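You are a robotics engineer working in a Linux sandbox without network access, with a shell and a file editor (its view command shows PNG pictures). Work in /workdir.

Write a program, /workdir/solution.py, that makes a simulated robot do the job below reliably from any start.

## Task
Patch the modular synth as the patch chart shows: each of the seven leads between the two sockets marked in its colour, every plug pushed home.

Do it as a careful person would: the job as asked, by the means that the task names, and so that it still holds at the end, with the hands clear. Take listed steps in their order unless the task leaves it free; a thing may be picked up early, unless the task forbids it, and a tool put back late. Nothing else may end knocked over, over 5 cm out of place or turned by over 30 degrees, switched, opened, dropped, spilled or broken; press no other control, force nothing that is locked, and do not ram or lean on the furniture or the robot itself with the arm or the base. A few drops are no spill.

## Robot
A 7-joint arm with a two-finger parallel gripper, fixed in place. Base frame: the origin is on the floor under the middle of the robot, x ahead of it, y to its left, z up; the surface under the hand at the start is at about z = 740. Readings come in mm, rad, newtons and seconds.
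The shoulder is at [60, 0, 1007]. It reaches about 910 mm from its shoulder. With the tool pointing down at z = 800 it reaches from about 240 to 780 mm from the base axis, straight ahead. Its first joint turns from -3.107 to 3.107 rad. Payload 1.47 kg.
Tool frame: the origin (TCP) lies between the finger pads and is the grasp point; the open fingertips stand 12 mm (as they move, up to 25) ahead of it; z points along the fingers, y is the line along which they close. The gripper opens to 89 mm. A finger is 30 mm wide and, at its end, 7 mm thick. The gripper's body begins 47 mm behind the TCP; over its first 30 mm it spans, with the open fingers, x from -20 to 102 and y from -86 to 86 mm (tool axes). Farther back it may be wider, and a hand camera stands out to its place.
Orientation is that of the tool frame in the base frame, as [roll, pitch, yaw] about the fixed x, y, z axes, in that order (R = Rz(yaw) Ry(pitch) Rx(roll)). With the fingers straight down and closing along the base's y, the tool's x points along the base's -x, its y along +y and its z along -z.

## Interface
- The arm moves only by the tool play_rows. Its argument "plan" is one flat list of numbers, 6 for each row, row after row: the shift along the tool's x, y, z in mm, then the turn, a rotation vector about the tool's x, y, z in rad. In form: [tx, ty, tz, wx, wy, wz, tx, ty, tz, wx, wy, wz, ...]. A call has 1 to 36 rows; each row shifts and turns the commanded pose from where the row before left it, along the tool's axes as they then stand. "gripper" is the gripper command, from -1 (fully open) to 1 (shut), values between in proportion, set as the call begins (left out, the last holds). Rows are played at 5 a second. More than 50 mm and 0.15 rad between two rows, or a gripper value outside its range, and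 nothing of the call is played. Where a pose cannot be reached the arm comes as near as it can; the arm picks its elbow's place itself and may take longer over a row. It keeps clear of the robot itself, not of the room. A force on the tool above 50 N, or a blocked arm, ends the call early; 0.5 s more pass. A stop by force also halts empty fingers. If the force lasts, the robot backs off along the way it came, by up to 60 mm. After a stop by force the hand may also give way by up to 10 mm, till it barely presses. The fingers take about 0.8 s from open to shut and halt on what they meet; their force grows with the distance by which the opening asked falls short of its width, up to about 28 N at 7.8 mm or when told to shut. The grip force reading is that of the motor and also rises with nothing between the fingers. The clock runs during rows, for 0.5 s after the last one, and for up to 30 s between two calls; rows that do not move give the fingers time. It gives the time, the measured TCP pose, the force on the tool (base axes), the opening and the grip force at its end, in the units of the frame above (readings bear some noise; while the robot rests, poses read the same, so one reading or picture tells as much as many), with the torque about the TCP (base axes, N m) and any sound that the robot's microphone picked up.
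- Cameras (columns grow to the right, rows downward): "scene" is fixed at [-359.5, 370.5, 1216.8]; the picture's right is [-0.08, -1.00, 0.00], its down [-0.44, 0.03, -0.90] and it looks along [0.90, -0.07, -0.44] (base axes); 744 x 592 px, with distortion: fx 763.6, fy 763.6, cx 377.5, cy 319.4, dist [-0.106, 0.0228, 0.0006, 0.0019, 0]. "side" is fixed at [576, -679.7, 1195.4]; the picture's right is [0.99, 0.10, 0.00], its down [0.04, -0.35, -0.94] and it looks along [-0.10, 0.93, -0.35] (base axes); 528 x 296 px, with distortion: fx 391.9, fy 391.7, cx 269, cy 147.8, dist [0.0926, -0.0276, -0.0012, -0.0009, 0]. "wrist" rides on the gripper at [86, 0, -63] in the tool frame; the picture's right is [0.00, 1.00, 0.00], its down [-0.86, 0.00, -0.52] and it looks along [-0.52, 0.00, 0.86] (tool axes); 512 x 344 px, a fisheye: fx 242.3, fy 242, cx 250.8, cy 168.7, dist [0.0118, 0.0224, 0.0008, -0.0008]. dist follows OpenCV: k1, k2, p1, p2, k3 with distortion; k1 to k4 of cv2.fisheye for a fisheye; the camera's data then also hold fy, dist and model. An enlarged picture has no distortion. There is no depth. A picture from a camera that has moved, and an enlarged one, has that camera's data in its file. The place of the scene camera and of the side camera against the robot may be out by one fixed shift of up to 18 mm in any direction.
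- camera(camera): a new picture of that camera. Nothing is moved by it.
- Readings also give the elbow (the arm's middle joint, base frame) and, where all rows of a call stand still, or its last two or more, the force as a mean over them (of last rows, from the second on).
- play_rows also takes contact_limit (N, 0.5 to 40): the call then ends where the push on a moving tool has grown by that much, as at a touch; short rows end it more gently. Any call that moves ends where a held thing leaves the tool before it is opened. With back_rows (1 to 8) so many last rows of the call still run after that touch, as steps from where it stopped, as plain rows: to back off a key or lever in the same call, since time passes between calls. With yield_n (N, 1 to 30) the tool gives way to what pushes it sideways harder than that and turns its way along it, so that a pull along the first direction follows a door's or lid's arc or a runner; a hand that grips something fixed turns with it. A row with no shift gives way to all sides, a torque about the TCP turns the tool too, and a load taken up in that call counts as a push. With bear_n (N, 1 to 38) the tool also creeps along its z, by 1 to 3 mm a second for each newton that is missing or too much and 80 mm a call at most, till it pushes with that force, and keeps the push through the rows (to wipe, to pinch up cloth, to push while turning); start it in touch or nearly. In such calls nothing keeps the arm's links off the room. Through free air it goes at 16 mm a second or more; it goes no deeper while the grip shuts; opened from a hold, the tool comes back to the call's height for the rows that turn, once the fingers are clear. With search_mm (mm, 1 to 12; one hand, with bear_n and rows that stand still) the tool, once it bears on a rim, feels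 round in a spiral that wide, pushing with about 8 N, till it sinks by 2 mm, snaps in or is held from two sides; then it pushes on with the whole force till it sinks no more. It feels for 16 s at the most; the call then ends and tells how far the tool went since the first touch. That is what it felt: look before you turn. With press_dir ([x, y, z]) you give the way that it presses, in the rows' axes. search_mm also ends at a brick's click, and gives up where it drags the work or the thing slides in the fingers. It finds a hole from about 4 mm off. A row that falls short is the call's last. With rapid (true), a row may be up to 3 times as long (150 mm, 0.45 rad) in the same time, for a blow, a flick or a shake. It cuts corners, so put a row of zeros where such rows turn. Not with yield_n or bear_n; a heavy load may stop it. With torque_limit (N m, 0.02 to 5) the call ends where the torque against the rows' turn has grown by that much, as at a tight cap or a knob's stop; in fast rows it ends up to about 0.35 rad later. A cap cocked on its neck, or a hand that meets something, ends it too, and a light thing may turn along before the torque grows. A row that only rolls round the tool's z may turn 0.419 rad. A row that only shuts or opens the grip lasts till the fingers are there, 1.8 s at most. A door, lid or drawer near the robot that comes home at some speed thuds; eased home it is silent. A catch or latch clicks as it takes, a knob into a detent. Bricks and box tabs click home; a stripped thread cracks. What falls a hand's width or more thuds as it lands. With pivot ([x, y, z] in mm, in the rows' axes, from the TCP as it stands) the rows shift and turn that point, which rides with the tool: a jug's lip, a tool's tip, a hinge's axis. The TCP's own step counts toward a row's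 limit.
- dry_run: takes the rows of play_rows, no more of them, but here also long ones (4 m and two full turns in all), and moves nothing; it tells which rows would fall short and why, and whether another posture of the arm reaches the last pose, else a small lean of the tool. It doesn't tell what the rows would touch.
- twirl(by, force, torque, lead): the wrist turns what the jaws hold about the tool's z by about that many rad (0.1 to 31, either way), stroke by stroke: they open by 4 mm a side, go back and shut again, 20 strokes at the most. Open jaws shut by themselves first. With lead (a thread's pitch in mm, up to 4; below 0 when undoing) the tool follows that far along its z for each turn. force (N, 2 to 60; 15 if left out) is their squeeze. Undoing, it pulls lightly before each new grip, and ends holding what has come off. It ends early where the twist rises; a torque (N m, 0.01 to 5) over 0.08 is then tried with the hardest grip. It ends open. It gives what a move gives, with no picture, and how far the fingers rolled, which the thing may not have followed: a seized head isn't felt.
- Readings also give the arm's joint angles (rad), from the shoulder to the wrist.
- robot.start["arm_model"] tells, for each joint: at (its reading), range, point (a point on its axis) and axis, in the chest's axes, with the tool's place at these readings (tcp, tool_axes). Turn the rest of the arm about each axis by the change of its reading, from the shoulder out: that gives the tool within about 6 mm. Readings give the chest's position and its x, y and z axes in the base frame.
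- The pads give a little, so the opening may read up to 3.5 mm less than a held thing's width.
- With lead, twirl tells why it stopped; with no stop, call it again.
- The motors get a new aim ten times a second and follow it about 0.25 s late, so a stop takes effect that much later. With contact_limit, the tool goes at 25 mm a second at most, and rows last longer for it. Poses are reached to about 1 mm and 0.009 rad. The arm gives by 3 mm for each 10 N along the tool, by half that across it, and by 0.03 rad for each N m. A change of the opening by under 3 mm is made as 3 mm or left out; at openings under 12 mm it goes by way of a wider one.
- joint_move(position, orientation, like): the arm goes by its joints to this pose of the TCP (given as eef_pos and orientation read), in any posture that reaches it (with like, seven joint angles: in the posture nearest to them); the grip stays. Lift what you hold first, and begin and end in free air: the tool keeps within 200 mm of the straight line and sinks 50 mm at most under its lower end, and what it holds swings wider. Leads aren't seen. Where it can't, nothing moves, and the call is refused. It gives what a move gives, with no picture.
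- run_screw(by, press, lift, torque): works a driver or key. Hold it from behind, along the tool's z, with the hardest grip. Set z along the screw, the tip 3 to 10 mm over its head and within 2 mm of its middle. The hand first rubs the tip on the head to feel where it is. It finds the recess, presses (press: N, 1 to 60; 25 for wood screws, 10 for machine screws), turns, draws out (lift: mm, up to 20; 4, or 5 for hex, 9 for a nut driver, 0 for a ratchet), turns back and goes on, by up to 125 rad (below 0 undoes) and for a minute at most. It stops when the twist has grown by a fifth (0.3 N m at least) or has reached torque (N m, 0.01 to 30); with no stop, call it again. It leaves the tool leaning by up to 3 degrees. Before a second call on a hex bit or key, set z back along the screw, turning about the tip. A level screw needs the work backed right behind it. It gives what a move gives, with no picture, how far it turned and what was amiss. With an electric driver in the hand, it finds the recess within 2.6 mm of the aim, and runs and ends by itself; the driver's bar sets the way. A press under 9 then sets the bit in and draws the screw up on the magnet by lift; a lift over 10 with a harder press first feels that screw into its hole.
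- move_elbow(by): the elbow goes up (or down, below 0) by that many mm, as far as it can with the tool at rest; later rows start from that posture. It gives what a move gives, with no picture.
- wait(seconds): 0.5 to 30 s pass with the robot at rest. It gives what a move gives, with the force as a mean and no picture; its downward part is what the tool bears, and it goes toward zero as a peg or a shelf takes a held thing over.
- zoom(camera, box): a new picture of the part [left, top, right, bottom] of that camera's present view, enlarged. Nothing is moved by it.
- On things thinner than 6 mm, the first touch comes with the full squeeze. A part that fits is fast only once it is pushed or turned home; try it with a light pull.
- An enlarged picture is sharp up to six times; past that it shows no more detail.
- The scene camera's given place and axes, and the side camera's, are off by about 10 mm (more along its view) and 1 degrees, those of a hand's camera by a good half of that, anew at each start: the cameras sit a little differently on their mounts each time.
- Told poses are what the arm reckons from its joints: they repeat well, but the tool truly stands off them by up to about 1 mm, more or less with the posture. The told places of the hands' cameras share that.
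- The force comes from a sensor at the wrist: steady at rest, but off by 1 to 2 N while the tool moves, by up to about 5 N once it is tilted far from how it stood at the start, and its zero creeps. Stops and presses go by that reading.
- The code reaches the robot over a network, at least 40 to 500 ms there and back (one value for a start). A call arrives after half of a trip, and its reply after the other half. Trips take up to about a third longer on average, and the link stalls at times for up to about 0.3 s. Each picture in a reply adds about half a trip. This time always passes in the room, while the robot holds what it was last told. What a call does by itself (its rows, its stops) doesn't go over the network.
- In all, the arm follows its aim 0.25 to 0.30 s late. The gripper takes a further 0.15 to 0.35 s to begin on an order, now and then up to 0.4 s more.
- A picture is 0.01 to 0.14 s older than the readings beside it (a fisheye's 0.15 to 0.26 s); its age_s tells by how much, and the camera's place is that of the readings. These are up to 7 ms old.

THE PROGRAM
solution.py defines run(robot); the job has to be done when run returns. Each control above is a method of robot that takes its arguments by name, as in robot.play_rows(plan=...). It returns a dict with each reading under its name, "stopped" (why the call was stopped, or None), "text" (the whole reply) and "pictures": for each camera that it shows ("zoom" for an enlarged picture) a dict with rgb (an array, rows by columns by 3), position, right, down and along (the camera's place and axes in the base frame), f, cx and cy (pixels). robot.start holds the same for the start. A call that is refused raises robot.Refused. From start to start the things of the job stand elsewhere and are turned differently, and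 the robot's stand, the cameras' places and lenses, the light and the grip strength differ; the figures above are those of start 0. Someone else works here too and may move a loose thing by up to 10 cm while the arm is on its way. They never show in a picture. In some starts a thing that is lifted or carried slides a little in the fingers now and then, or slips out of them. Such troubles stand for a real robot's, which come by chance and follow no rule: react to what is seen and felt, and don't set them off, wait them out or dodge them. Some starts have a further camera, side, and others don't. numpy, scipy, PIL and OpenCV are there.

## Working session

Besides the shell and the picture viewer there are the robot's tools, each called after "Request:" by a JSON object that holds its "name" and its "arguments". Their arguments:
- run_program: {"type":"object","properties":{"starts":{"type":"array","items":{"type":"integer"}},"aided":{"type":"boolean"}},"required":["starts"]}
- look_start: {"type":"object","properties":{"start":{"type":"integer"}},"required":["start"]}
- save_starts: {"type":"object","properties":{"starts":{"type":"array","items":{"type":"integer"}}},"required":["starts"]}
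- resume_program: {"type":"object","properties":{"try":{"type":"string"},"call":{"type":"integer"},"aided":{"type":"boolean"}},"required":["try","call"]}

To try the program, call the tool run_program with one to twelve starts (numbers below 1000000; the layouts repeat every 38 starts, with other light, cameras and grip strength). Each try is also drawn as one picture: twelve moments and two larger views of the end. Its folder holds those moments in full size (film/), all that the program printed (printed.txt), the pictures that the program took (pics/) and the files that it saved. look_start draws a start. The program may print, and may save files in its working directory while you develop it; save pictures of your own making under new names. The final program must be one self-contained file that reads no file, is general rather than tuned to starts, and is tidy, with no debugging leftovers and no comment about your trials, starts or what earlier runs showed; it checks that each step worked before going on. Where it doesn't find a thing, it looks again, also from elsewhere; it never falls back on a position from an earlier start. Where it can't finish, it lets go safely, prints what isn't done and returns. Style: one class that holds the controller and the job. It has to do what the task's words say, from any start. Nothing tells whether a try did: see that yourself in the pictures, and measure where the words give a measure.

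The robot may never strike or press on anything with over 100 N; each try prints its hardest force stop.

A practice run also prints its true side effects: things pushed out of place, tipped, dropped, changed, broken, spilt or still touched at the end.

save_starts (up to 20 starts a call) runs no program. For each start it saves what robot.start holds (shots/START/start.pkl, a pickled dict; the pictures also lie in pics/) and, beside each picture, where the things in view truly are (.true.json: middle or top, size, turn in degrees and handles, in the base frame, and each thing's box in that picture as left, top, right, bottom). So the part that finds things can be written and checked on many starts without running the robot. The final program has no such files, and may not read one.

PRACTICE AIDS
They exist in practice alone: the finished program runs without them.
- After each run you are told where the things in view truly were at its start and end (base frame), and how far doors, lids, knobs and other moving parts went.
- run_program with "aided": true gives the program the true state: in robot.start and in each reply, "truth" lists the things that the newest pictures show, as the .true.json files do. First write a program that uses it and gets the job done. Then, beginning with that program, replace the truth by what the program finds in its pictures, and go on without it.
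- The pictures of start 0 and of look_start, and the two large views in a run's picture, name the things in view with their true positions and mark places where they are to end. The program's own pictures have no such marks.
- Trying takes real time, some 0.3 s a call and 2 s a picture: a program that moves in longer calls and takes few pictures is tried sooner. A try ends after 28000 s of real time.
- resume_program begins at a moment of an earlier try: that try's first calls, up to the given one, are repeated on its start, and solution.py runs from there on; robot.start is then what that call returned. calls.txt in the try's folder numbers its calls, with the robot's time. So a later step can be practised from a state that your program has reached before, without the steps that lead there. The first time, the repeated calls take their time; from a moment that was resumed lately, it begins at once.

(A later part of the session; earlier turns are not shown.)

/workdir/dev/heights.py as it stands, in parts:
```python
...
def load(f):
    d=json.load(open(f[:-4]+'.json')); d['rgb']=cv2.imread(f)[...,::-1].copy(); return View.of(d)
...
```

View /workdir/runs/058_start176/film.png

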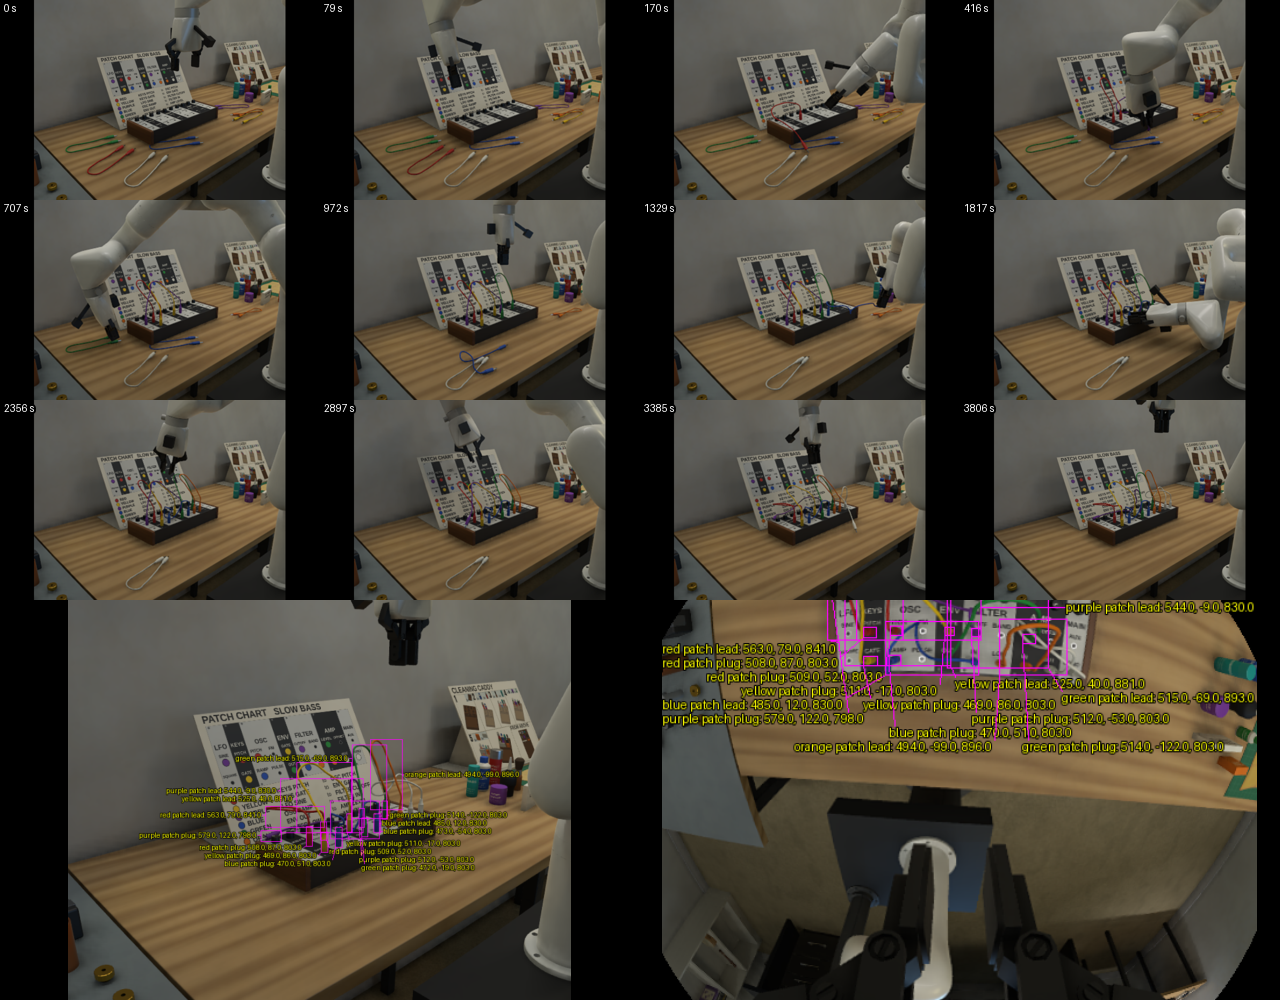

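```bash
cd /workdir; ls runs/058_start176 runs/058_start176/film; ls runs/058_start176/pics | wc -l; ls runs/058_start176/pics | head; head -5 runs/058_start176/calls.txt; cat runs/058_start176/printed.txt; cat dev/montage.py; cat dev/heights.py
```

```text
runs/058_start176:
calls.txt
film
film.png
pics
printed.txt
solution.py

runs/058_start176/film:
00_0s.png
01_79s.png
02_170s.png
03_416s.png
04_707s.png
05_972s.png
06_1329s.png
07_1817s.png
08_2356s.png
09_2897s.png
10_3385s.png
11_3806s.png
1120
000_scene.json
000_scene.png
000_side.json
000_side.png
000_wrist.json
000_wrist.png
004_zoom.json
004_zoom.png
008_zoom.json
008_zoom.png
1 8.7 s joint_move
2 9.9 s play_rows
3 10.4 s zoom
4 13.1 s joint_move
5 14.2 s play_rows
blue lead: the blue plug could not be taken
blue lead: the blue plug could not be taken
blue lead: the blue plug could not be taken
white lead: the white plug is not seen where it was
white lead: the white lead cannot be reached
white lead: the lead is caught
white lead: the white lead cannot be reached
white lead: the lead is caught
white lead: the white lead cannot be reached
white lead: the held thing left the tool; the commanded pose is now the measured one
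white lead: the white lead cannot be reached
white lead: the fingers met something beside the white plug
purple lead: the purple lead cannot be reached
purple lead: the purple lead cannot be reached
purple lead: the purple lead cannot be reached
Not done: purple
import sys, cv2, numpy as np
def montage(ims, cols, scale=1.0):
    h=max(i.shape[0] for i in ims); w=max(i.shape[1] for i in ims)
    rows=(len(ims)+cols-1)//cols
    M=np.zeros((rows*h,cols*w,3),np.uint8)
    for k,i in enumerate(ims):
        r,c=divmod(k,cols); M[r*h:r*h+i.shape[0],c*w:c*w+i.shape[1]]=i
    if scale!=1: M=cv2.resize(M,None,fx=scale,fy=scale,interpolation=cv2.INTER_AREA if scale<1 else cv2.INTER_CUBIC)
    return M
if __name__=='__main__':
    out,cols,scale=sys.argv[1],int(sys.argv[2]),float(sys.argv[3])
    ims=[]
    for f in sys.argv[4:]:
        i=cv2.imread(f); cv2.putText(i,f[-32:],(3,14),0,0.45,(0,255,255),1); ims.append(i)
    cv2.imwrite(out,montage(ims,cols,scale))
import sys, glob, json, os, importlib.util
import numpy as np, cv2
from multiprocessing import Pool
spec=importlib.util.spec_from_file_location('F','/workdir/dev/final_047.py'); F=importlib.util.module_from_spec(spec); sys.modules['F']=F; spec.loader.exec_module(F)
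from F import *
PATCH={'red':[(1,1),(1,2)],'purple':[(1,0),(1,5)],'yellow':[(0,1),(1,4)],'green':[(0,4),(1,7)],'blue':[(0,2),(0,5)],'orange':[(0,6),(0,7)],'white':[(0,8),(0,9)]}
def load(f):
    d=json.load(open(f[:-4]+'.json')); d['rgb']=cv2.imread(f)[...,::-1].copy(); return View.of(d)
def files(run): return sorted(glob.glob(f'/workdir/runs/{run}/pics/*_zoom.png'),key=lambda f:int(os.path.basename(f).split('_')[0]))
def calibrate(run):
    fs=files(run); v=load(fs[0])
    j=Patcher.__new__(Patcher); j.mount=np.zeros(6); j.sightings=[]
    for guess in synth_candidates([v],2):
        j.room=Room(guess,None,None)
        if j.sight_synth(v,60): break
    grey=light_grey(v,j.room.synth)
    for f in fs[2:7]: j.sight_synth(mounted(load(f),j.mount),30 if len(j.sightings)<3 else 8)
    return j.room.synth,j.mount,grey
def heights(f,synth,mount,grey,colours):
    v=mounted(load(f),mount); v.likes=likenesses(v,grey)
    bare=set(SOCKETS)-{s for p in PATCH.values() for s in p}
    found=find_sockets(v,synth,5,bare)
    if len(found)>=2:
        places=np.array([socket_place(s) for s in found])
        synth,mis=laid_over(places,v.at_height(list(found.values()),synth.p[2]),synth)
    out={}
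    for c in colours:
        for s in PATCH[c]:
            place=synth.out(socket_place(s))
            if not v.holds(v.project(place+np.outer([0,40],UP)),6).all(): continue
            prior=lambda p:np.r_[(p.p-place)[:2]/0.15,(p.a+UP)/0.004]
            fits=[fit_plug([v],c,Plug(place+h*UP,-UP),prior) for h in (0,3,6)]
            p,share=max(fits,key=lambda t:t[1])
            out[c,s]=(p.p[2]-place[2],share,np.degrees(np.arccos(unit(v.frame.p-place)[2])))
    return out
def show(o): return '  '.join(f'{c[:3]}{"fb"[s[0]]}{s[1]}:{h:+.1f}({q:.2f},{a:.0f})' for (c,s),(h,q,a) in o.items())
def last(run):
    cal=calibrate(run); fs=files(run)
    return run+'\n   '+show(heights(fs[-1],*cal,list(PATCH)))
if __name__=='__main__':
    cal=calibrate('047_start35'); print(cal[0].p,cal[1])
    for n in (989,994,998,1001,1004,1007,1010,1013,1016,1183):
        print(n,show(heights(f'/workdir/runs/047_start35/pics/{n}_zoom.png',*cal,['blue','green','orange'])))
    for f in files('048_start35'): print('replay',f[-14:],show(heights(f,*cal,['blue'])))
    with Pool(4) as P: print('\n'.join(P.map(last,[f'047_start{s}' for s in range(28,38)])))
```

```bash
cd /workdir && cat > dev/t_176.py <<'E'
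import sys,json,glob,os,numpy as np
run=sys.argv[1]; a,b=int(sys.argv[2]),int(sys.argv[3])
T={int(l.split()[0]):float(l.split()[1]) for l in open(f'/workdir/runs/{run}/calls.txt') if l[0].isdigit()}
for f in sorted(glob.glob(f'/workdir/runs/{run}/pics/*_zoom.json'),key=lambda f:int(os.path.basename(f).split('_')[0])):
    n=int(os.path.basename(f).split('_')[0])
    if not a<=n<=b: continue
    d=json.load(open(f)); p=np.array(d['position']); al=np.array(d['along'])
    hit=p+al*(745-p[2])/min(al[2],-0.1)
    print(n,T.get(n),'eye',p.round().astype(int),'hit745',hit.round().astype(int)[:2],'f',round(d['f']))
E
python3 dev/t_176.py 058_start176 20 1250 | awk '{printf "%s\n",$0}' | cut -c1-90 | awk 'NR<8 || $1>480' | head -210
```

```text
20 45.2 eye [375 123 893] hit745 [608 -10] f 372
24 51.4 eye [ 349 -104  891] hit745 [647  39] f 371
28 60.4 eye [ 384 -203  893] hit745 [603 -47] f 371
32 70.7 eye [ 305 -112 1132] hit745 [409  23] f 294
37 82.0 eye [ 502  186 1134] hit745 [526 348] f 296
41 86.9 eye [ 326 -111 1132] hit745 [430  23] f 298
45 97.7 eye [ 369 -334 1122] hit745 [ 597 -314] f 298
481 913.9 eye [ 465 -136  992] hit745 [265 -38] f 434
485 919.9 eye [ 444 -117  904] hit745 [ 376 -137] f 993
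488 923.6 eye [ 447 -118  858] hit745 [ 402 -131] f 714
492 931.7 eye [ 446 -119  907] hit745 [ 382 -137] f 1387
500 961.9 eye [ 460 -130  953] hit745 [635 -99] f 1385
502 967.9 eye [ 459 -130  941] hit745 [ 628 -101] f 1223
503 970.4 eye [ 459 -130  941] hit745 [ 628 -101] f 1385
509 979.6 eye [ 458 -132  920] hit745 [ 610 -104] f 1403
526 1011.4 eye [ 508  -12 1092] hit745 [407 -52] f 290
529 1017.7 eye [ 634  -67 1057] hit745 [362  10] f 290
533 1025.2 eye [ 412   24 1035] hit745 [326  -3] f 434
536 1031.8 eye [309 -68 988] hit745 [427  85] f 432
539 1036.1 eye [346 -89 862] hit745 [403  19] f 957
543 1040.0 eye [351 -78 814] hit745 [385 -14] f 692
561 1076.4 eye [ 450 -110 1080] hit745 [551  65] f 290
565 1082.9 eye [ 344  162 1027] hit745 [300 292] f 437
568 1088.7 eye [ 337  284 1004] hit745 [259 149] f 434
571 1095.0 eye [372 203 862] hit745 [371  80] f 986
574 1098.5 eye [372 192 814] hit745 [371 119] f 724
579 1106.6 eye [372 199 861] hit745 [372  74] f 1389
595 1148.7 eye [ 442 -105  950] hit745 [540  61] f 1405
597 1151.1 eye [ 441 -106  937] hit745 [535  52] f 1210
598 1152.5 eye [ 441 -106  937] hit745 [535  52] f 270
599 1153.0 eye [ 441 -106  937] hit745 [535  52] f 1370
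603 1162.2 eye [ 441 -106  916] hit745 [524  35] f 1387
620 1198.3 eye [ 505   36 1084] hit745 [ 537 -126] f 291
625 1206.0 eye [ 300   85 1031] hit745 [389 -63] f 437
628 1217.3 eye [ 425   13 1011] hit745 [264  12] f 434
631 1224.9 eye [314 -99 866] hit745 [419 -48] f 942
634 1230.8 eye [323 -92 818] hit745 [387 -61] f 684
649 1257.0 eye [ 290 -235 1030] hit745 [ 400 -179] f 435
652 1268.7 eye [ 421 -277  984] hit745 [ 270 -124] f 435
655 1274.7 eye [ 319 -190  887] hit745 [ 379 -135] f 975
658 1279.4 eye [ 316 -190  837] hit745 [ 358 -154] f 704
672 1301.7 eye [ 290 -236 1030] hit745 [ 402 -178] f 434
675 1307.7 eye [ 421 -277  984] hit745 [ 269 -124] f 434
679 1311.8 eye [ 325 -192  887] hit745 [ 382 -132] f 975
682 1318.0 eye [ 324 -193  837] hit745 [ 362 -154] f 693
696 1348.7 eye [ 290 -235 1030] hit745 [ 400 -178] f 435
699 1353.6 eye [ 421 -277  984] hit745 [ 270 -123] f 434
702 1357.3 eye [ 325 -193  887] hit745 [ 382 -132] f 966
705 1363.5 eye [ 325 -193  837] hit745 [ 362 -153] f 702
723 1403.3 eye [ 424  -92 1079] hit745 [580  38] f 290
726 1408.2 eye [ 424  -92 1079] hit745 [580  38] f 290
730 1417.2 eye [ 303 -223 1025] hit745 [ 410 -171] f 437
733 1428.8 eye [ 434 -266  978] hit745 [ 286 -119] f 435
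737 1436.5 eye [ 307 -213  862] hit745 [ 390 -125] f 949
740 1442.1 eye [ 315 -206  814] hit745 [ 365 -152] f 686
755 1475.7 eye [ 308 -275 1023] hit745 [ 386 -141] f 438
758 1481.8 eye [ 251 -164 1004] hit745 [ 397 -217] f 435
761 1486.7 eye [ 328 -193  887] hit745 [ 384 -132] f 975
764 1493.6 eye [ 327 -194  837] hit745 [ 364 -153] f 693
778 1516.6 eye [ 290 -235 1030] hit745 [ 401 -179] f 434
781 1520.3 eye [ 421 -277  983] hit745 [ 270 -124] f 432
785 1526.8 eye [ 328 -195  887] hit745 [ 383 -134] f 974
788 1537.7 eye [ 328 -196  836] hit745 [ 364 -155] f 694
802 1563.5 eye [ 365 -310 1023] hit745 [ 394 -144] f 435
805 1567.2 eye [ 455 -198 1004] hit745 [ 308 -251] f 434
808 1573.4 eye [ 350 -216  887] hit745 [ 394 -148] f 975
811 1584.6 eye [ 349 -216  837] hit745 [ 380 -170] f 698
829 1618.0 eye [ 462 -118 1080] hit745 [533  71] f 292
832 1624.3 eye [ 462 -118 1080] hit745 [533  71] f 290
836 1637.8 eye [ 323 -243 1025] hit745 [ 431 -190] f 437
839 1644.0 eye [ 454 -287  979] hit745 [ 308 -137] f 434
843 1651.5 eye [ 339 -238  862] hit745 [ 404 -135] f 957
846 1657.5 eye [ 346 -228  812] hit745 [ 384 -166] f 681
860 1687.7 eye [ 410 -306 1023] hit745 [ 352 -148] f 437
864 1694.4 eye [ 398 -165 1009] hit745 [ 313 -248] f 435
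867 1701.6 eye [ 348 -222  887] hit745 [ 394 -154] f 966
870 1705.1 eye [ 348 -223  836] hit745 [ 378 -177] f 692
884 1728.8 eye [ 289 -236 1030] hit745 [ 401 -180] f 437
887 1733.5 eye [ 422 -276  983] hit745 [ 269 -124] f 432
890 1741.1 eye [ 338 -175  907] hit745 [ 371 -142] f 1004
893 1751.0 eye [ 330 -184  859] hit745 [ 354 -159] f 728
908 1774.6 eye [ 269 -214 1030] hit745 [ 380 -160] f 437
911 1780.7 eye [ 401 -257  984] hit745 [ 250 -105] f 435
914 1788.1 eye [ 297 -173  887] hit745 [ 363 -125] f 966
917 1793.5 eye [ 296 -173  837] hit745 [ 340 -142] f 688
934 1822.1 eye [ 426  -92 1080] hit745 [581  39] f 289
937 1828.7 eye [ 426  -92 1080] hit745 [581  39] f 290
941 1835.0 eye [ 302 -223 1024] hit745 [ 410 -169] f 432
944 1845.4 eye [ 434 -266  978] hit745 [ 285 -118] f 434
949 1852.8 eye [ 299 -213  862] hit745 [ 385 -127] f 950
952 1865.0 eye [ 307 -204  813] hit745 [ 359 -153] f 686
966 1892.9 eye [ 348 -248 1022] hit745 [290 -90] f 435
969 1899.1 eye [ 369 -106 1004] hit745 [ 268 -226] f 432
972 1903.4 eye [432 -41 870] hit745 [ 357 -129] f 1003
975 1909.1 eye [432 -51 820] hit745 [ 383 -106] f 726
980 1918.3 eye [434 -45 867] hit745 [ 355 -135] f 1391
988 1931.9 eye [412  18 948] hit745 [598 127] f 1425
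990 1933.1 eye [411  17 935] hit745 [585 120] f 1220
991 1935.0 eye [411  17 935] hit745 [585 120] f 1407
997 1946.6 eye [410  16 913] hit745 [569 110] f 1407
1015 1981.4 eye [ 508  -28 1092] hit745 [404 -38] f 289
1018 1985.2 eye [ 625  -82 1058] hit745 [370  28] f 290
1023 1995.6 eye [ 443 -314 1036] hit745 [ 363 -277] f 438
1026 1999.4 eye [ 507 -411  984] hit745 [ 381 -238] f 434
1030 2007.1 eye [ 379 -423  862] hit745 [ 426 -310] f 994
1033 2013.7 eye [ 384 -412  814] hit745 [ 412 -345] f 719
1038 2023.0 eye [ 381 -419  862] hit745 [ 429 -304] f 1387
1057 2055.0 eye [ 422 -155  950] hit745 [588 -54] f 1387
1059 2063.7 eye [ 422 -155  938] hit745 [578 -60] f 1220
1060 2064.8 eye [ 422 -155  937] hit745 [578 -60] f 1372
1066 2076.8 eye [ 421 -156  918] hit745 [564 -69] f 1372
1084 2108.2 eye [ 508  -28 1092] hit745 [403 -37] f 289
1088 2118.0 eye [ 432  -57 1030] hit745 [260 -60] f 434
1091 2122.8 eye [ 308 -129 1011] hit745 [386  12] f 434
1094 2129.0 eye [429 -24 910] hit745 [366 -24] f 993
1097 2136.3 eye [433 -44 864] hit745 [386 -42] f 718
1101 2142.6 eye [433 -38 912] hit745 [368 -35] f 1387
1110 2158.3 eye [ 418 -108  951] hit745 [594 -39] f 1385
1112 2162.3 eye [ 417 -110  939] hit745 [588 -45] f 1223
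1113 2162.7 eye [ 417 -110  939] hit745 [588 -45] f 1403
1117 2175.3 eye [ 417 -111  918] hit745 [569 -51] f 1403
1132 2199.5 eye [ 507  -42 1092] hit745 [405 -22] f 291
1135 2205.9 eye [ 636  -52 1057] hit745 [352 -15] f 290
1140 2212.8 eye [ 442  165 1023] hit745 [278 189] f 435
1143 2220.0 eye [ 327  251 1004] hit745 [384 107] f 435
1146 2224.3 eye [ 302  302 1032] hit745 [366 142] f 393
1149 2229.3 eye [ 438  320 1009] hit745 [274 144] f 393
1152 2233.8 eye [ 362  166 1040] hit745 [260 230] f 393
1163 2251.5 eye [ 406   65 1126] hit745 [ 410 -134] f 298
1166 2258.2 eye [ 428  310 1133] hit745 [577 240] f 296
1170 2263.3 eye [ 509 -207 1123] hit745 [ 472 -432] f 298
1173 2269.2 eye [ 566   12 1084] hit745 [ 648 -104] f 437
1176 2276.6 eye [ 639  -89 1056] hit745 [493  31] f 432
1179 2282.6 eye [ 500 -114 1047] hit745 [608  70] f 432
1182 2286.7 eye [ 486  -68 1075] hit745 [521 129] f 434
1185 2292.4 eye [ 612  -32 1040] hit745 [396  93] f 434
1188 2296.7 eye [ 486   75 1062] hit745 [448 -60] f 434
1192 2302.7 eye [311   0 873] hit745 [557 -64] f 1028
1205 2323.8 eye [ 508  -37 1093] hit745 [405 -25] f 290
1208 2329.5 eye [ 508  -38 1093] hit745 [404 -26] f 290
1211 2334.8 eye [ 636  -47 1057] hit745 [351 -21] f 290
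1214 2342.2 eye [ 447  -52 1029] hit745 [360 -46] f 434
1217 2347.5 eye [ 360 -124  991] hit745 [438  20] f 435
1220 2351.9 eye [375  36 989] hit745 [ 422 -124] f 435
1223 2356.8 eye [ 514   26 1081] hit745 [ 395 -138] f 435
1226 2361.6 eye [ 464  -85 1070] hit745 [398  13] f 433
1229 2367.9 eye [ 591  -57 1040] hit745 [323 -30] f 435
1233 2374.3 eye [ 505  -89 1134] hit745 [386 -85] f 391
1236 2380.2 eye [ 614 -157 1100] hit745 [340   3] f 393
1239 2384.2 eye [ 410 -169 1115] hit745 [525  39] f 393
1248 2397.8 eye [ 392 -149 1124] hit745 [424  54] f 298
```

```bash
cd /workdir/runs/058_start176/pics && python3 /workdir/dev/montage.py /tmp/m122.png 3 1.0 533_zoom.png 565_zoom.png 625_zoom.png 628_zoom.png 649_zoom.png 652_zoom.png 672_zoom.png 730_zoom.png 966_zoom.png; python3 /workdir/dev/montage.py /tmp/m123.png 3 1.0 37_zoom.png 041_zoom.png 1140_zoom.png 1143_zoom.png 1146_zoom.png 1152_zoom.png 1163_zoom.png 1166_zoom.png 1173_zoom.png 2>/dev/null || python3 /workdir/dev/montage.py /tmp/m123.png 3 1.0 037_zoom.png 041_zoom.png 1140_zoom.png 1143_zoom.png 1146_zoom.png 1152_zoom.png 1163_zoom.png 1166_zoom.png 1173_zoom.png
```

```text
(no output)
```

View /tmp/m122.png

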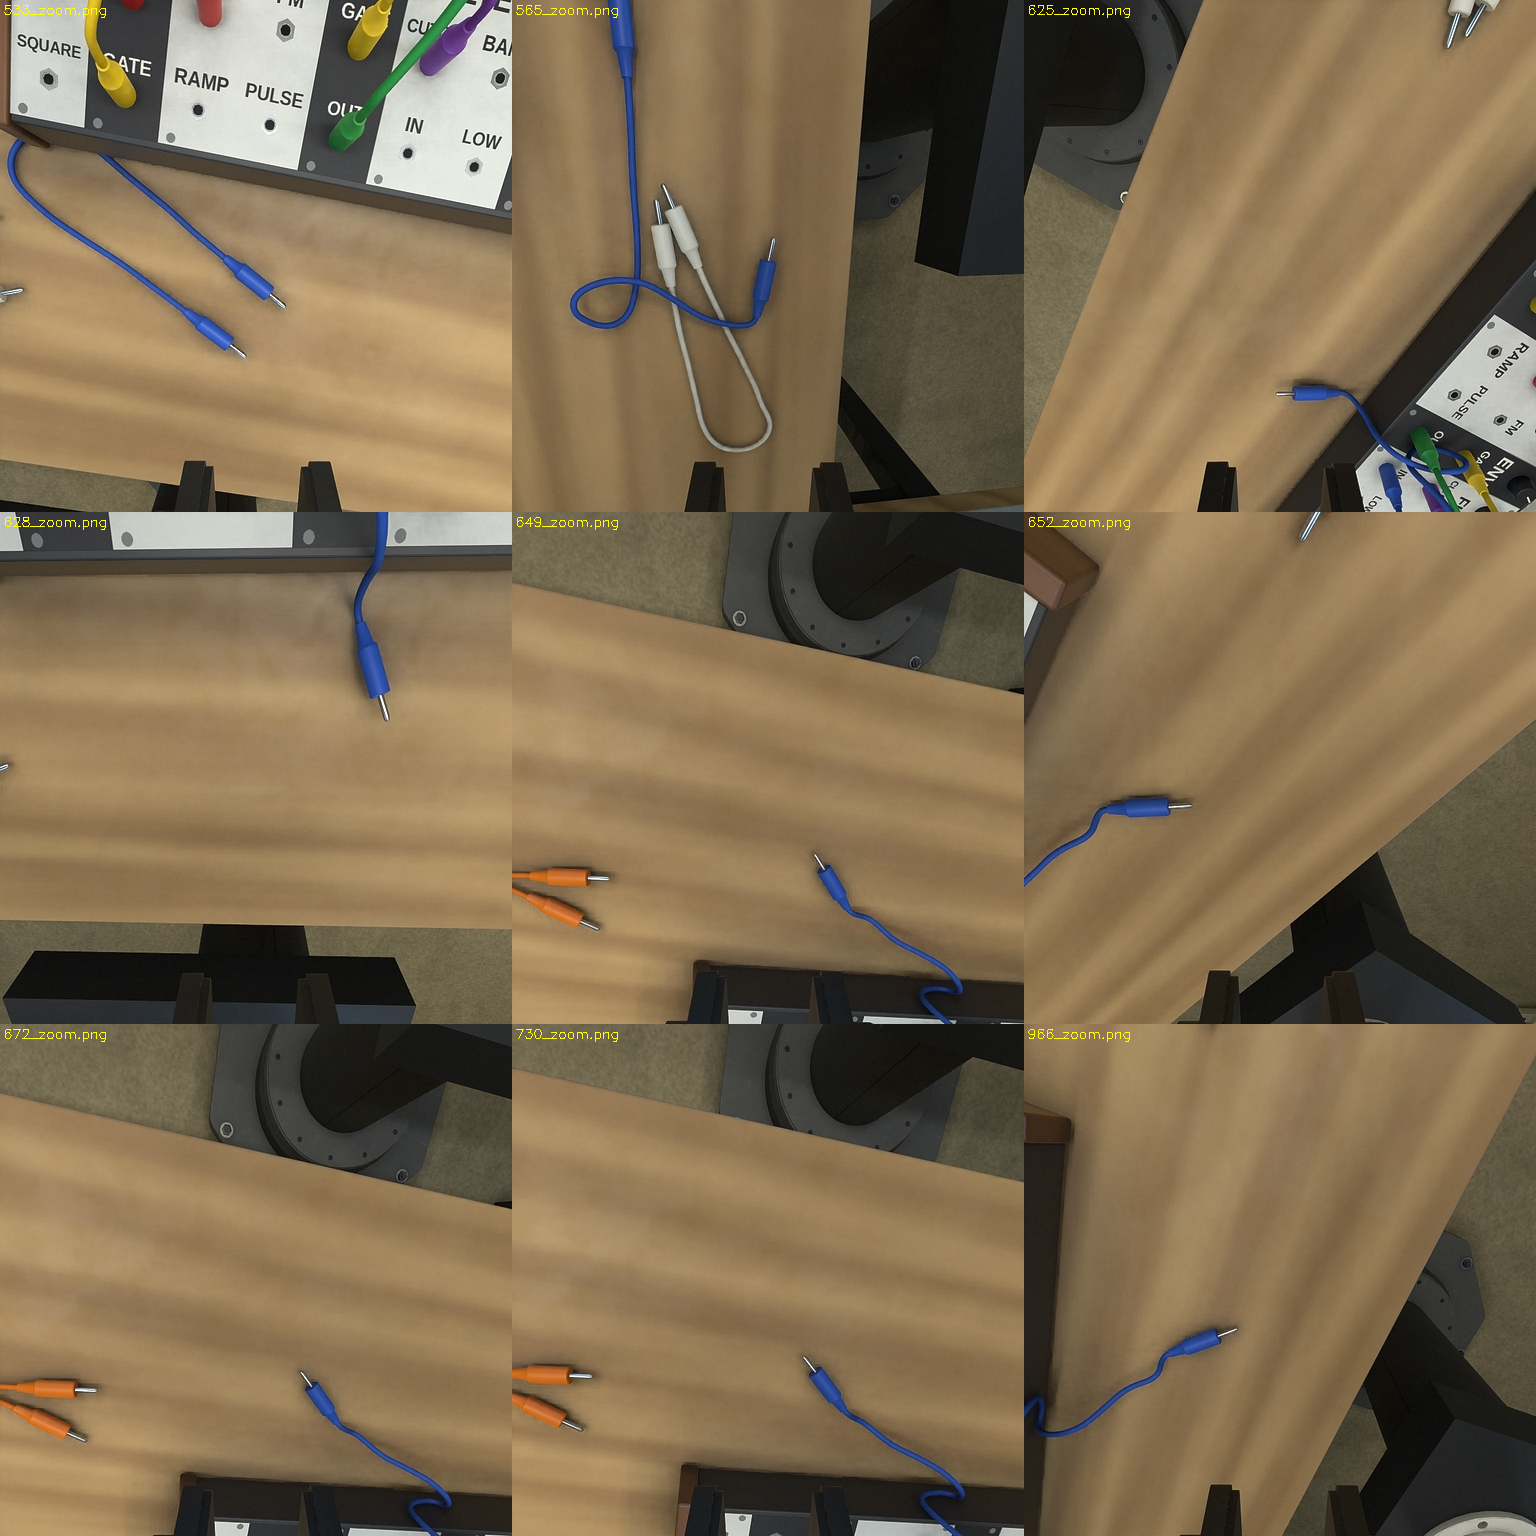

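View /tmp/m123.png

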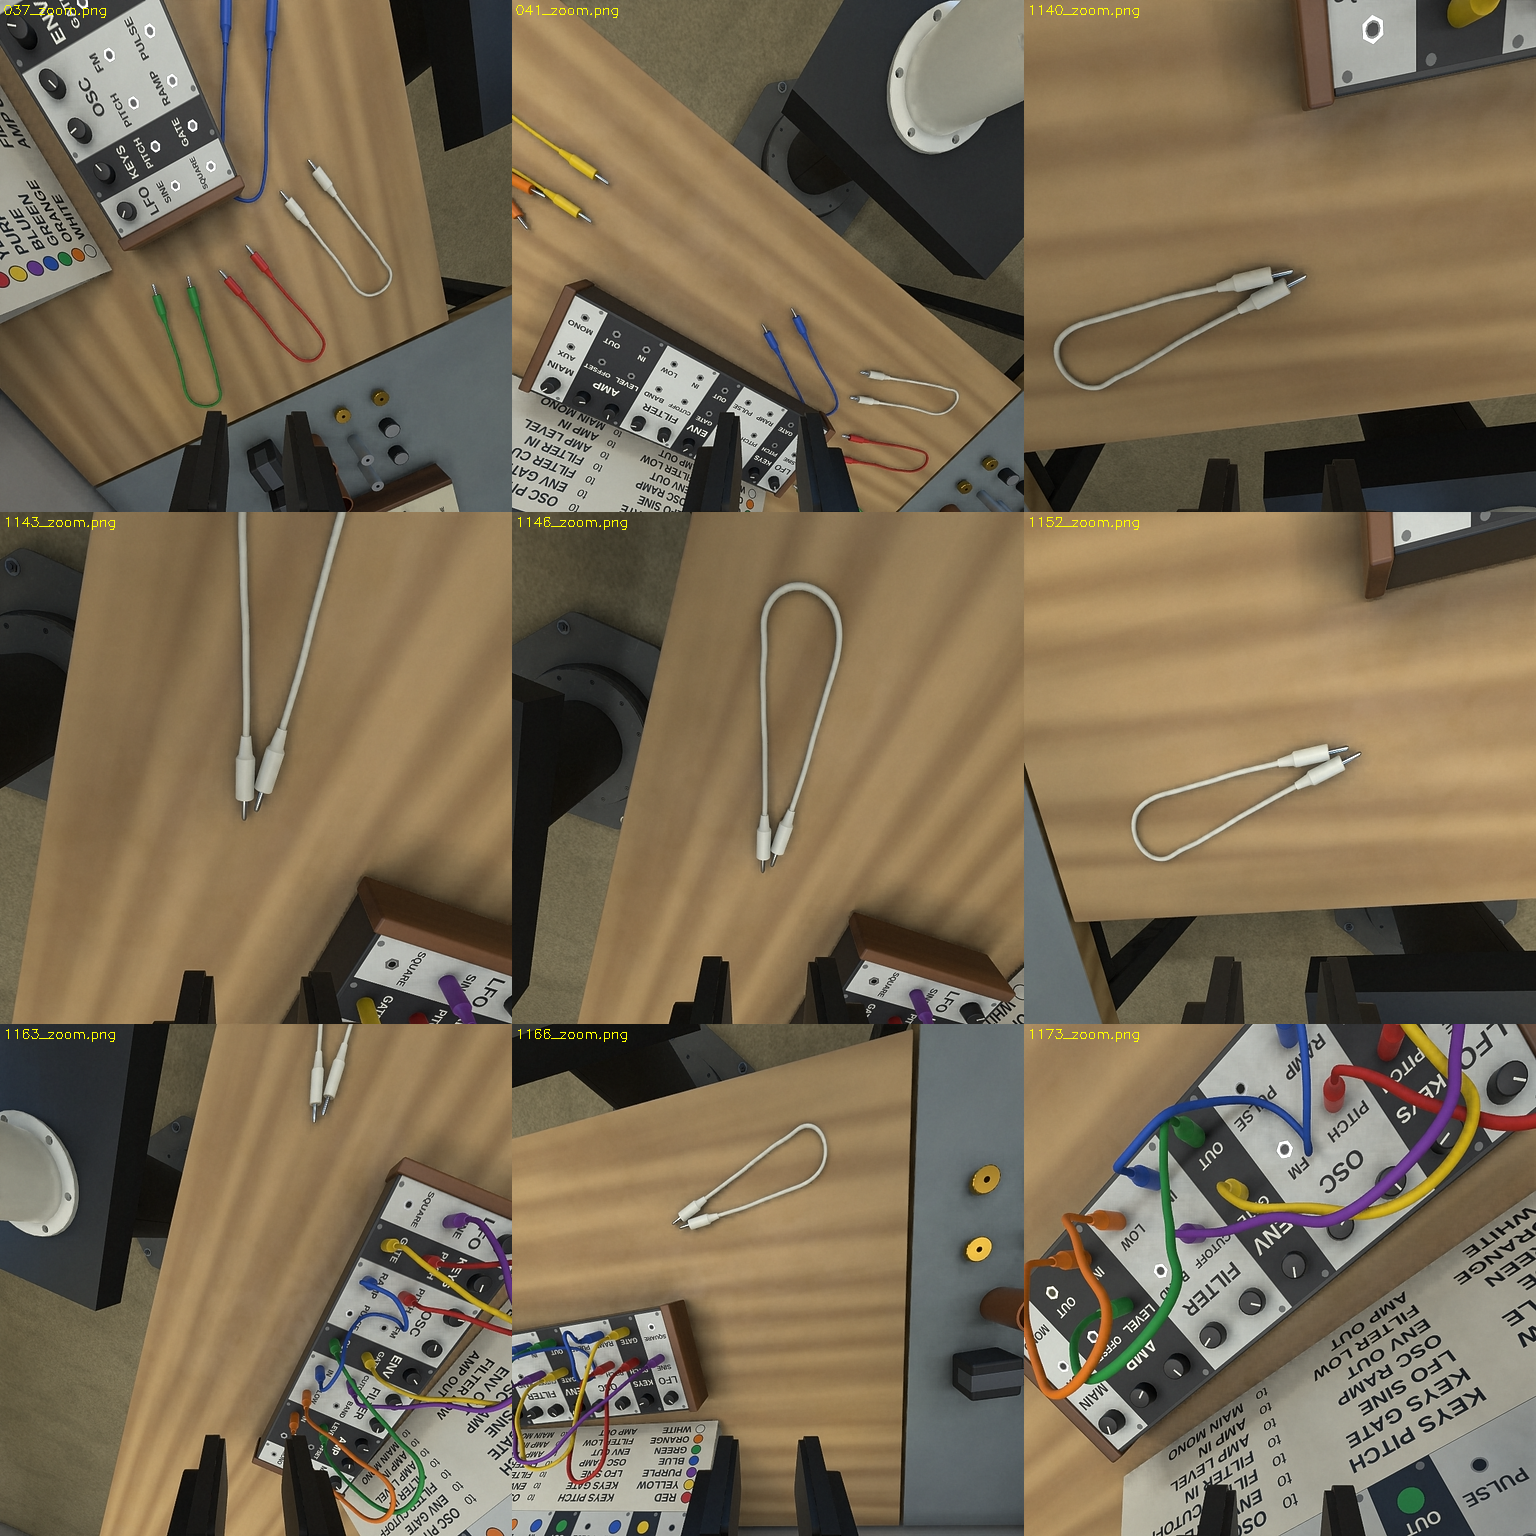

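Request:
{"name": "save_starts", "arguments": {"starts": [176]}}

```text
shots/176: start.pkl, pics/000_scene.true.json, pics/000_wrist.true.json, pics/000_side.true.json
```

```bash
cd /workdir && cat src/15_arm.py | sed -n 1,129p
```

```text
# ---------------------------------------------------------------- the arm's kinematics

@dataclass
class Chain:
    """The joints of the arm; its methods take a stack of postures."""
    at: np.ndarray
    limits: np.ndarray
    points: np.ndarray
    spins: np.ndarray
    tool: Frame

    @classmethod
    def of(cls, start):
        model, chest = start["arm_model"], np.array(start["chest position"])
        x, _, z = np.array(model["tool_axes"])
        limits = np.array(model["range"], float)
        limits[3, 1] = min(limits[3, 1], FOLDED)
        return cls(np.array(model["at"]), limits, np.array(model["point"]) + chest,
                   unit(model["axis"]), Frame(np.array(model["tcp"]) + chest, axes(z, x)))

    def forward(self, q):
        """Place and orientation of the tool, and a point and the axis of each joint."""
        R, shift = np.tile(np.eye(3), (len(q), 1, 1)), np.zeros((len(q), 3))
        points, spins = [], []
        for point, spin, angle in zip(self.points, self.spins, (q - self.at).T):
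            points.append(R @ point + shift)
            spins.append(R @ spin)
            R = R @ Rotation.from_rotvec(angle[:, None] * spin).as_matrix()
            shift = points[-1] - R @ point
        return R @ self.tool.p + shift, R @ self.tool.R, np.stack(points, 1), np.stack(spins, 1)

    def poses(self, q):
        return [Frame(*pose) for pose in zip(*self.forward(q)[:2])] if len(q) else []

    def leeway(self, q):
        """How far each joint is from the nearer of its ends."""
        return np.minimum(q - self.limits[:, 0], self.limits[:, 1] - q)

    def from_mast(self, points, spins):
        """The upper arm's room to spare from the mast, and its slope with the joints."""
        shoulder, arm = points[:, 1], (points[:, 2] + points[:, 3]) / 2 - points[:, 1]
        share = np.clip(arm @ MAST / (1 + (arm[:, :2] ** 2).sum(1)), 0, 1)[:, None]
        off = (share * arm - MAST) * [1, 1, 0]
        slope = np.cross(spins, (shoulder + share * arm)[:, None] - points) @ unit(off)[..., None]
        return np.linalg.norm(off, axis=1) - MAST_ROOM, slope[..., 0] * (np.arange(7) < 3)

    def strain(self, q, joints=None):
        """How awkward postures are (near a joint's end or the mast, elbow swung out), and its slope and bend."""
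        margin = np.array([0.6, 0.4, 0.4, 0.4, 0.6, 0.4, 0.6])
        near = q - np.clip(q, self.limits[:, 0] + margin, self.limits[:, 1] - margin)
        over = q - np.clip(q, self.limits[:, 0] + 0.12, self.limits[:, 1] - 0.12)
        weight = np.array([0, 0.1, 0.15, 0, 0.1, 0, 0])
        room, slope = self.from_mast(*(joints or self.forward(q)[2:]))
        close = np.minimum(room / 20 - 1.5, 0)[:, None]
        slope = slope / 20 * (close < 0)
        bend = 4 * (near != 0) + 200 * (over != 0) + weight
        return ((4 * near ** 2 + 200 * over ** 2 + weight * q ** 2).sum(1) + close[:, 0] ** 2,
                4 * near + 200 * over + weight * q + close * slope,
                bend[:, None] * np.eye(7) + slope[:, None] * slope[..., None])

    def solve(self, p, R, q, steps=40):
        """Easy postures near q that put the tool at these poses, and whether they do."""
        for step in range(steps + 1):
            at, facing, points, spins = self.forward(q)
            error = np.hstack([(p - at) / 300,
                               Rotation.from_matrix(R @ facing.transpose(0, 2, 1)).as_rotvec()])
            if step == steps:
                return q, (np.linalg.norm(error, axis=1) < 0.004) & (self.leeway(q).min(1) > 0.06)
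            J = np.concatenate([np.cross(spins, at[:, None] - points) / 300, spins], 2)
            _, slope, bend = self.strain(q, (points, spins))
            damping = bend + (0.6 if step < steps - 2 else 6.0) * np.eye(7)
            dq = np.linalg.solve(2e4 * J @ J.transpose(0, 2, 1) + damping,
                                 2e4 * J @ error[..., None] - slope[..., None])[..., 0]
            q = q + dq / np.maximum(1, np.abs(dq).max(1, keepdims=True) / 0.4)

    def postures(self, poses, like=None, pull=0.0):
        """The easiest posture for each pose, drawn toward a given one, and its cost (infinite if out of reach)."""
        p, R = stacked(poses)
        bearing = np.arctan2(p[:, 1], p[:, 0] - self.points[0, 0])
        roll = wrapped(bearing - np.array([stance(r)[2] for r in R]))
        seeds = [] if like is None else [np.tile(like, (len(p), 1))]
        for last in (roll, roll - 2 * np.pi * np.sign(roll)):
            seeds.append(np.tile([0.0, 0.3, 0.0, 2.0, 0.0, 1.0, 0.0], (len(p), 1)))
            seeds[-1][:, 0], seeds[-1][:, 6] = bearing, np.clip(last, -2.8, 2.8)
            level = R[:, 2, 0] > 0.85
            seeds[-1][level, 1:] = [0.9, 0.0, 2.3, 0.0, -1.2, 0.0]
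        q, reached = self.solve(np.vstack([p] * len(seeds)), np.vstack([R] * len(seeds)), np.vstack(seeds))
        cost = self.strain(q)[0] + (0 if like is None else pull * np.linalg.norm(q - like, axis=1))
        cost = np.where(reached, cost, np.inf).reshape(len(seeds), -1)
        return q.reshape(len(seeds), -1, 7)[cost.argmin(0), np.arange(len(p))], cost.min(0)

    def trace(self, q, paths):
        """Tracks of postures, beginning with q, that follow paths of as many poses each; and whether they do."""
        tracks, follows = [q], True
        for poses in zip(*paths):
            q, reached = self.solve(*stacked(poses), q, 8)
            follows = follows & reached & (np.abs(q - tracks[-1]).max(1) < 0.7)
            tracks.append(q)
        return np.stack(tracks, 1), follows

    def sweep(self, first, last, height, radius):
        """Postures from one to another, with the tool this high over its lower end.

        It goes straight, or, given a radius, round the base and at least so far from it.
        """
        ends = self.forward(np.array([first, last]))[0]
        radii = np.hypot(ends[:, 0], ends[:, 1])
        tops = np.column_stack([ends[:, :2] * np.maximum(1, radius / radii)[:, None],
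                                np.maximum(ends[:, 2], ends[:, 2].min() + height)])
        corners = np.vstack([ends[0], tops, ends[1]])
        lengths = np.linalg.norm(np.diff(corners, axis=0), axis=1) + [1, 1 + 150 * np.abs(last - first).max(), 1]

        def between(*values):
            return np.interp(np.linspace(0, lengths.sum(), 49), np.r_[0, np.cumsum(lengths)], values)

        p = np.column_stack([between(*values) for values in corners.T])
        if radius:
            p[:, :2] = unit(p[:, :2]) * between(*np.hypot(corners[:, 0], corners[:, 1]))[:, None]
        q = first + np.outer(between(0, 0, 1, 1), last - first)
        for _ in range(10):
            at, _, points, spins = self.forward(q)
            J = np.cross(spins, at[:, None] - points)
            free = J * np.clip((self.leeway(q) - 0.08) / 0.2, 0.05, 1)[..., None]
            dq = (free @ np.linalg.solve(J.transpose(0, 2, 1) @ free + 3000 * np.eye(3), (p - at)[..., None]))[..., 0]
            q = q + dq / np.maximum(1, np.abs(dq).max(1, keepdims=True) / 0.3)
            q = np.clip(q, self.limits[:, 0] + 0.08, self.limits[:, 1] - 0.08)
        return np.vstack([first, q[1:-1], last])
```

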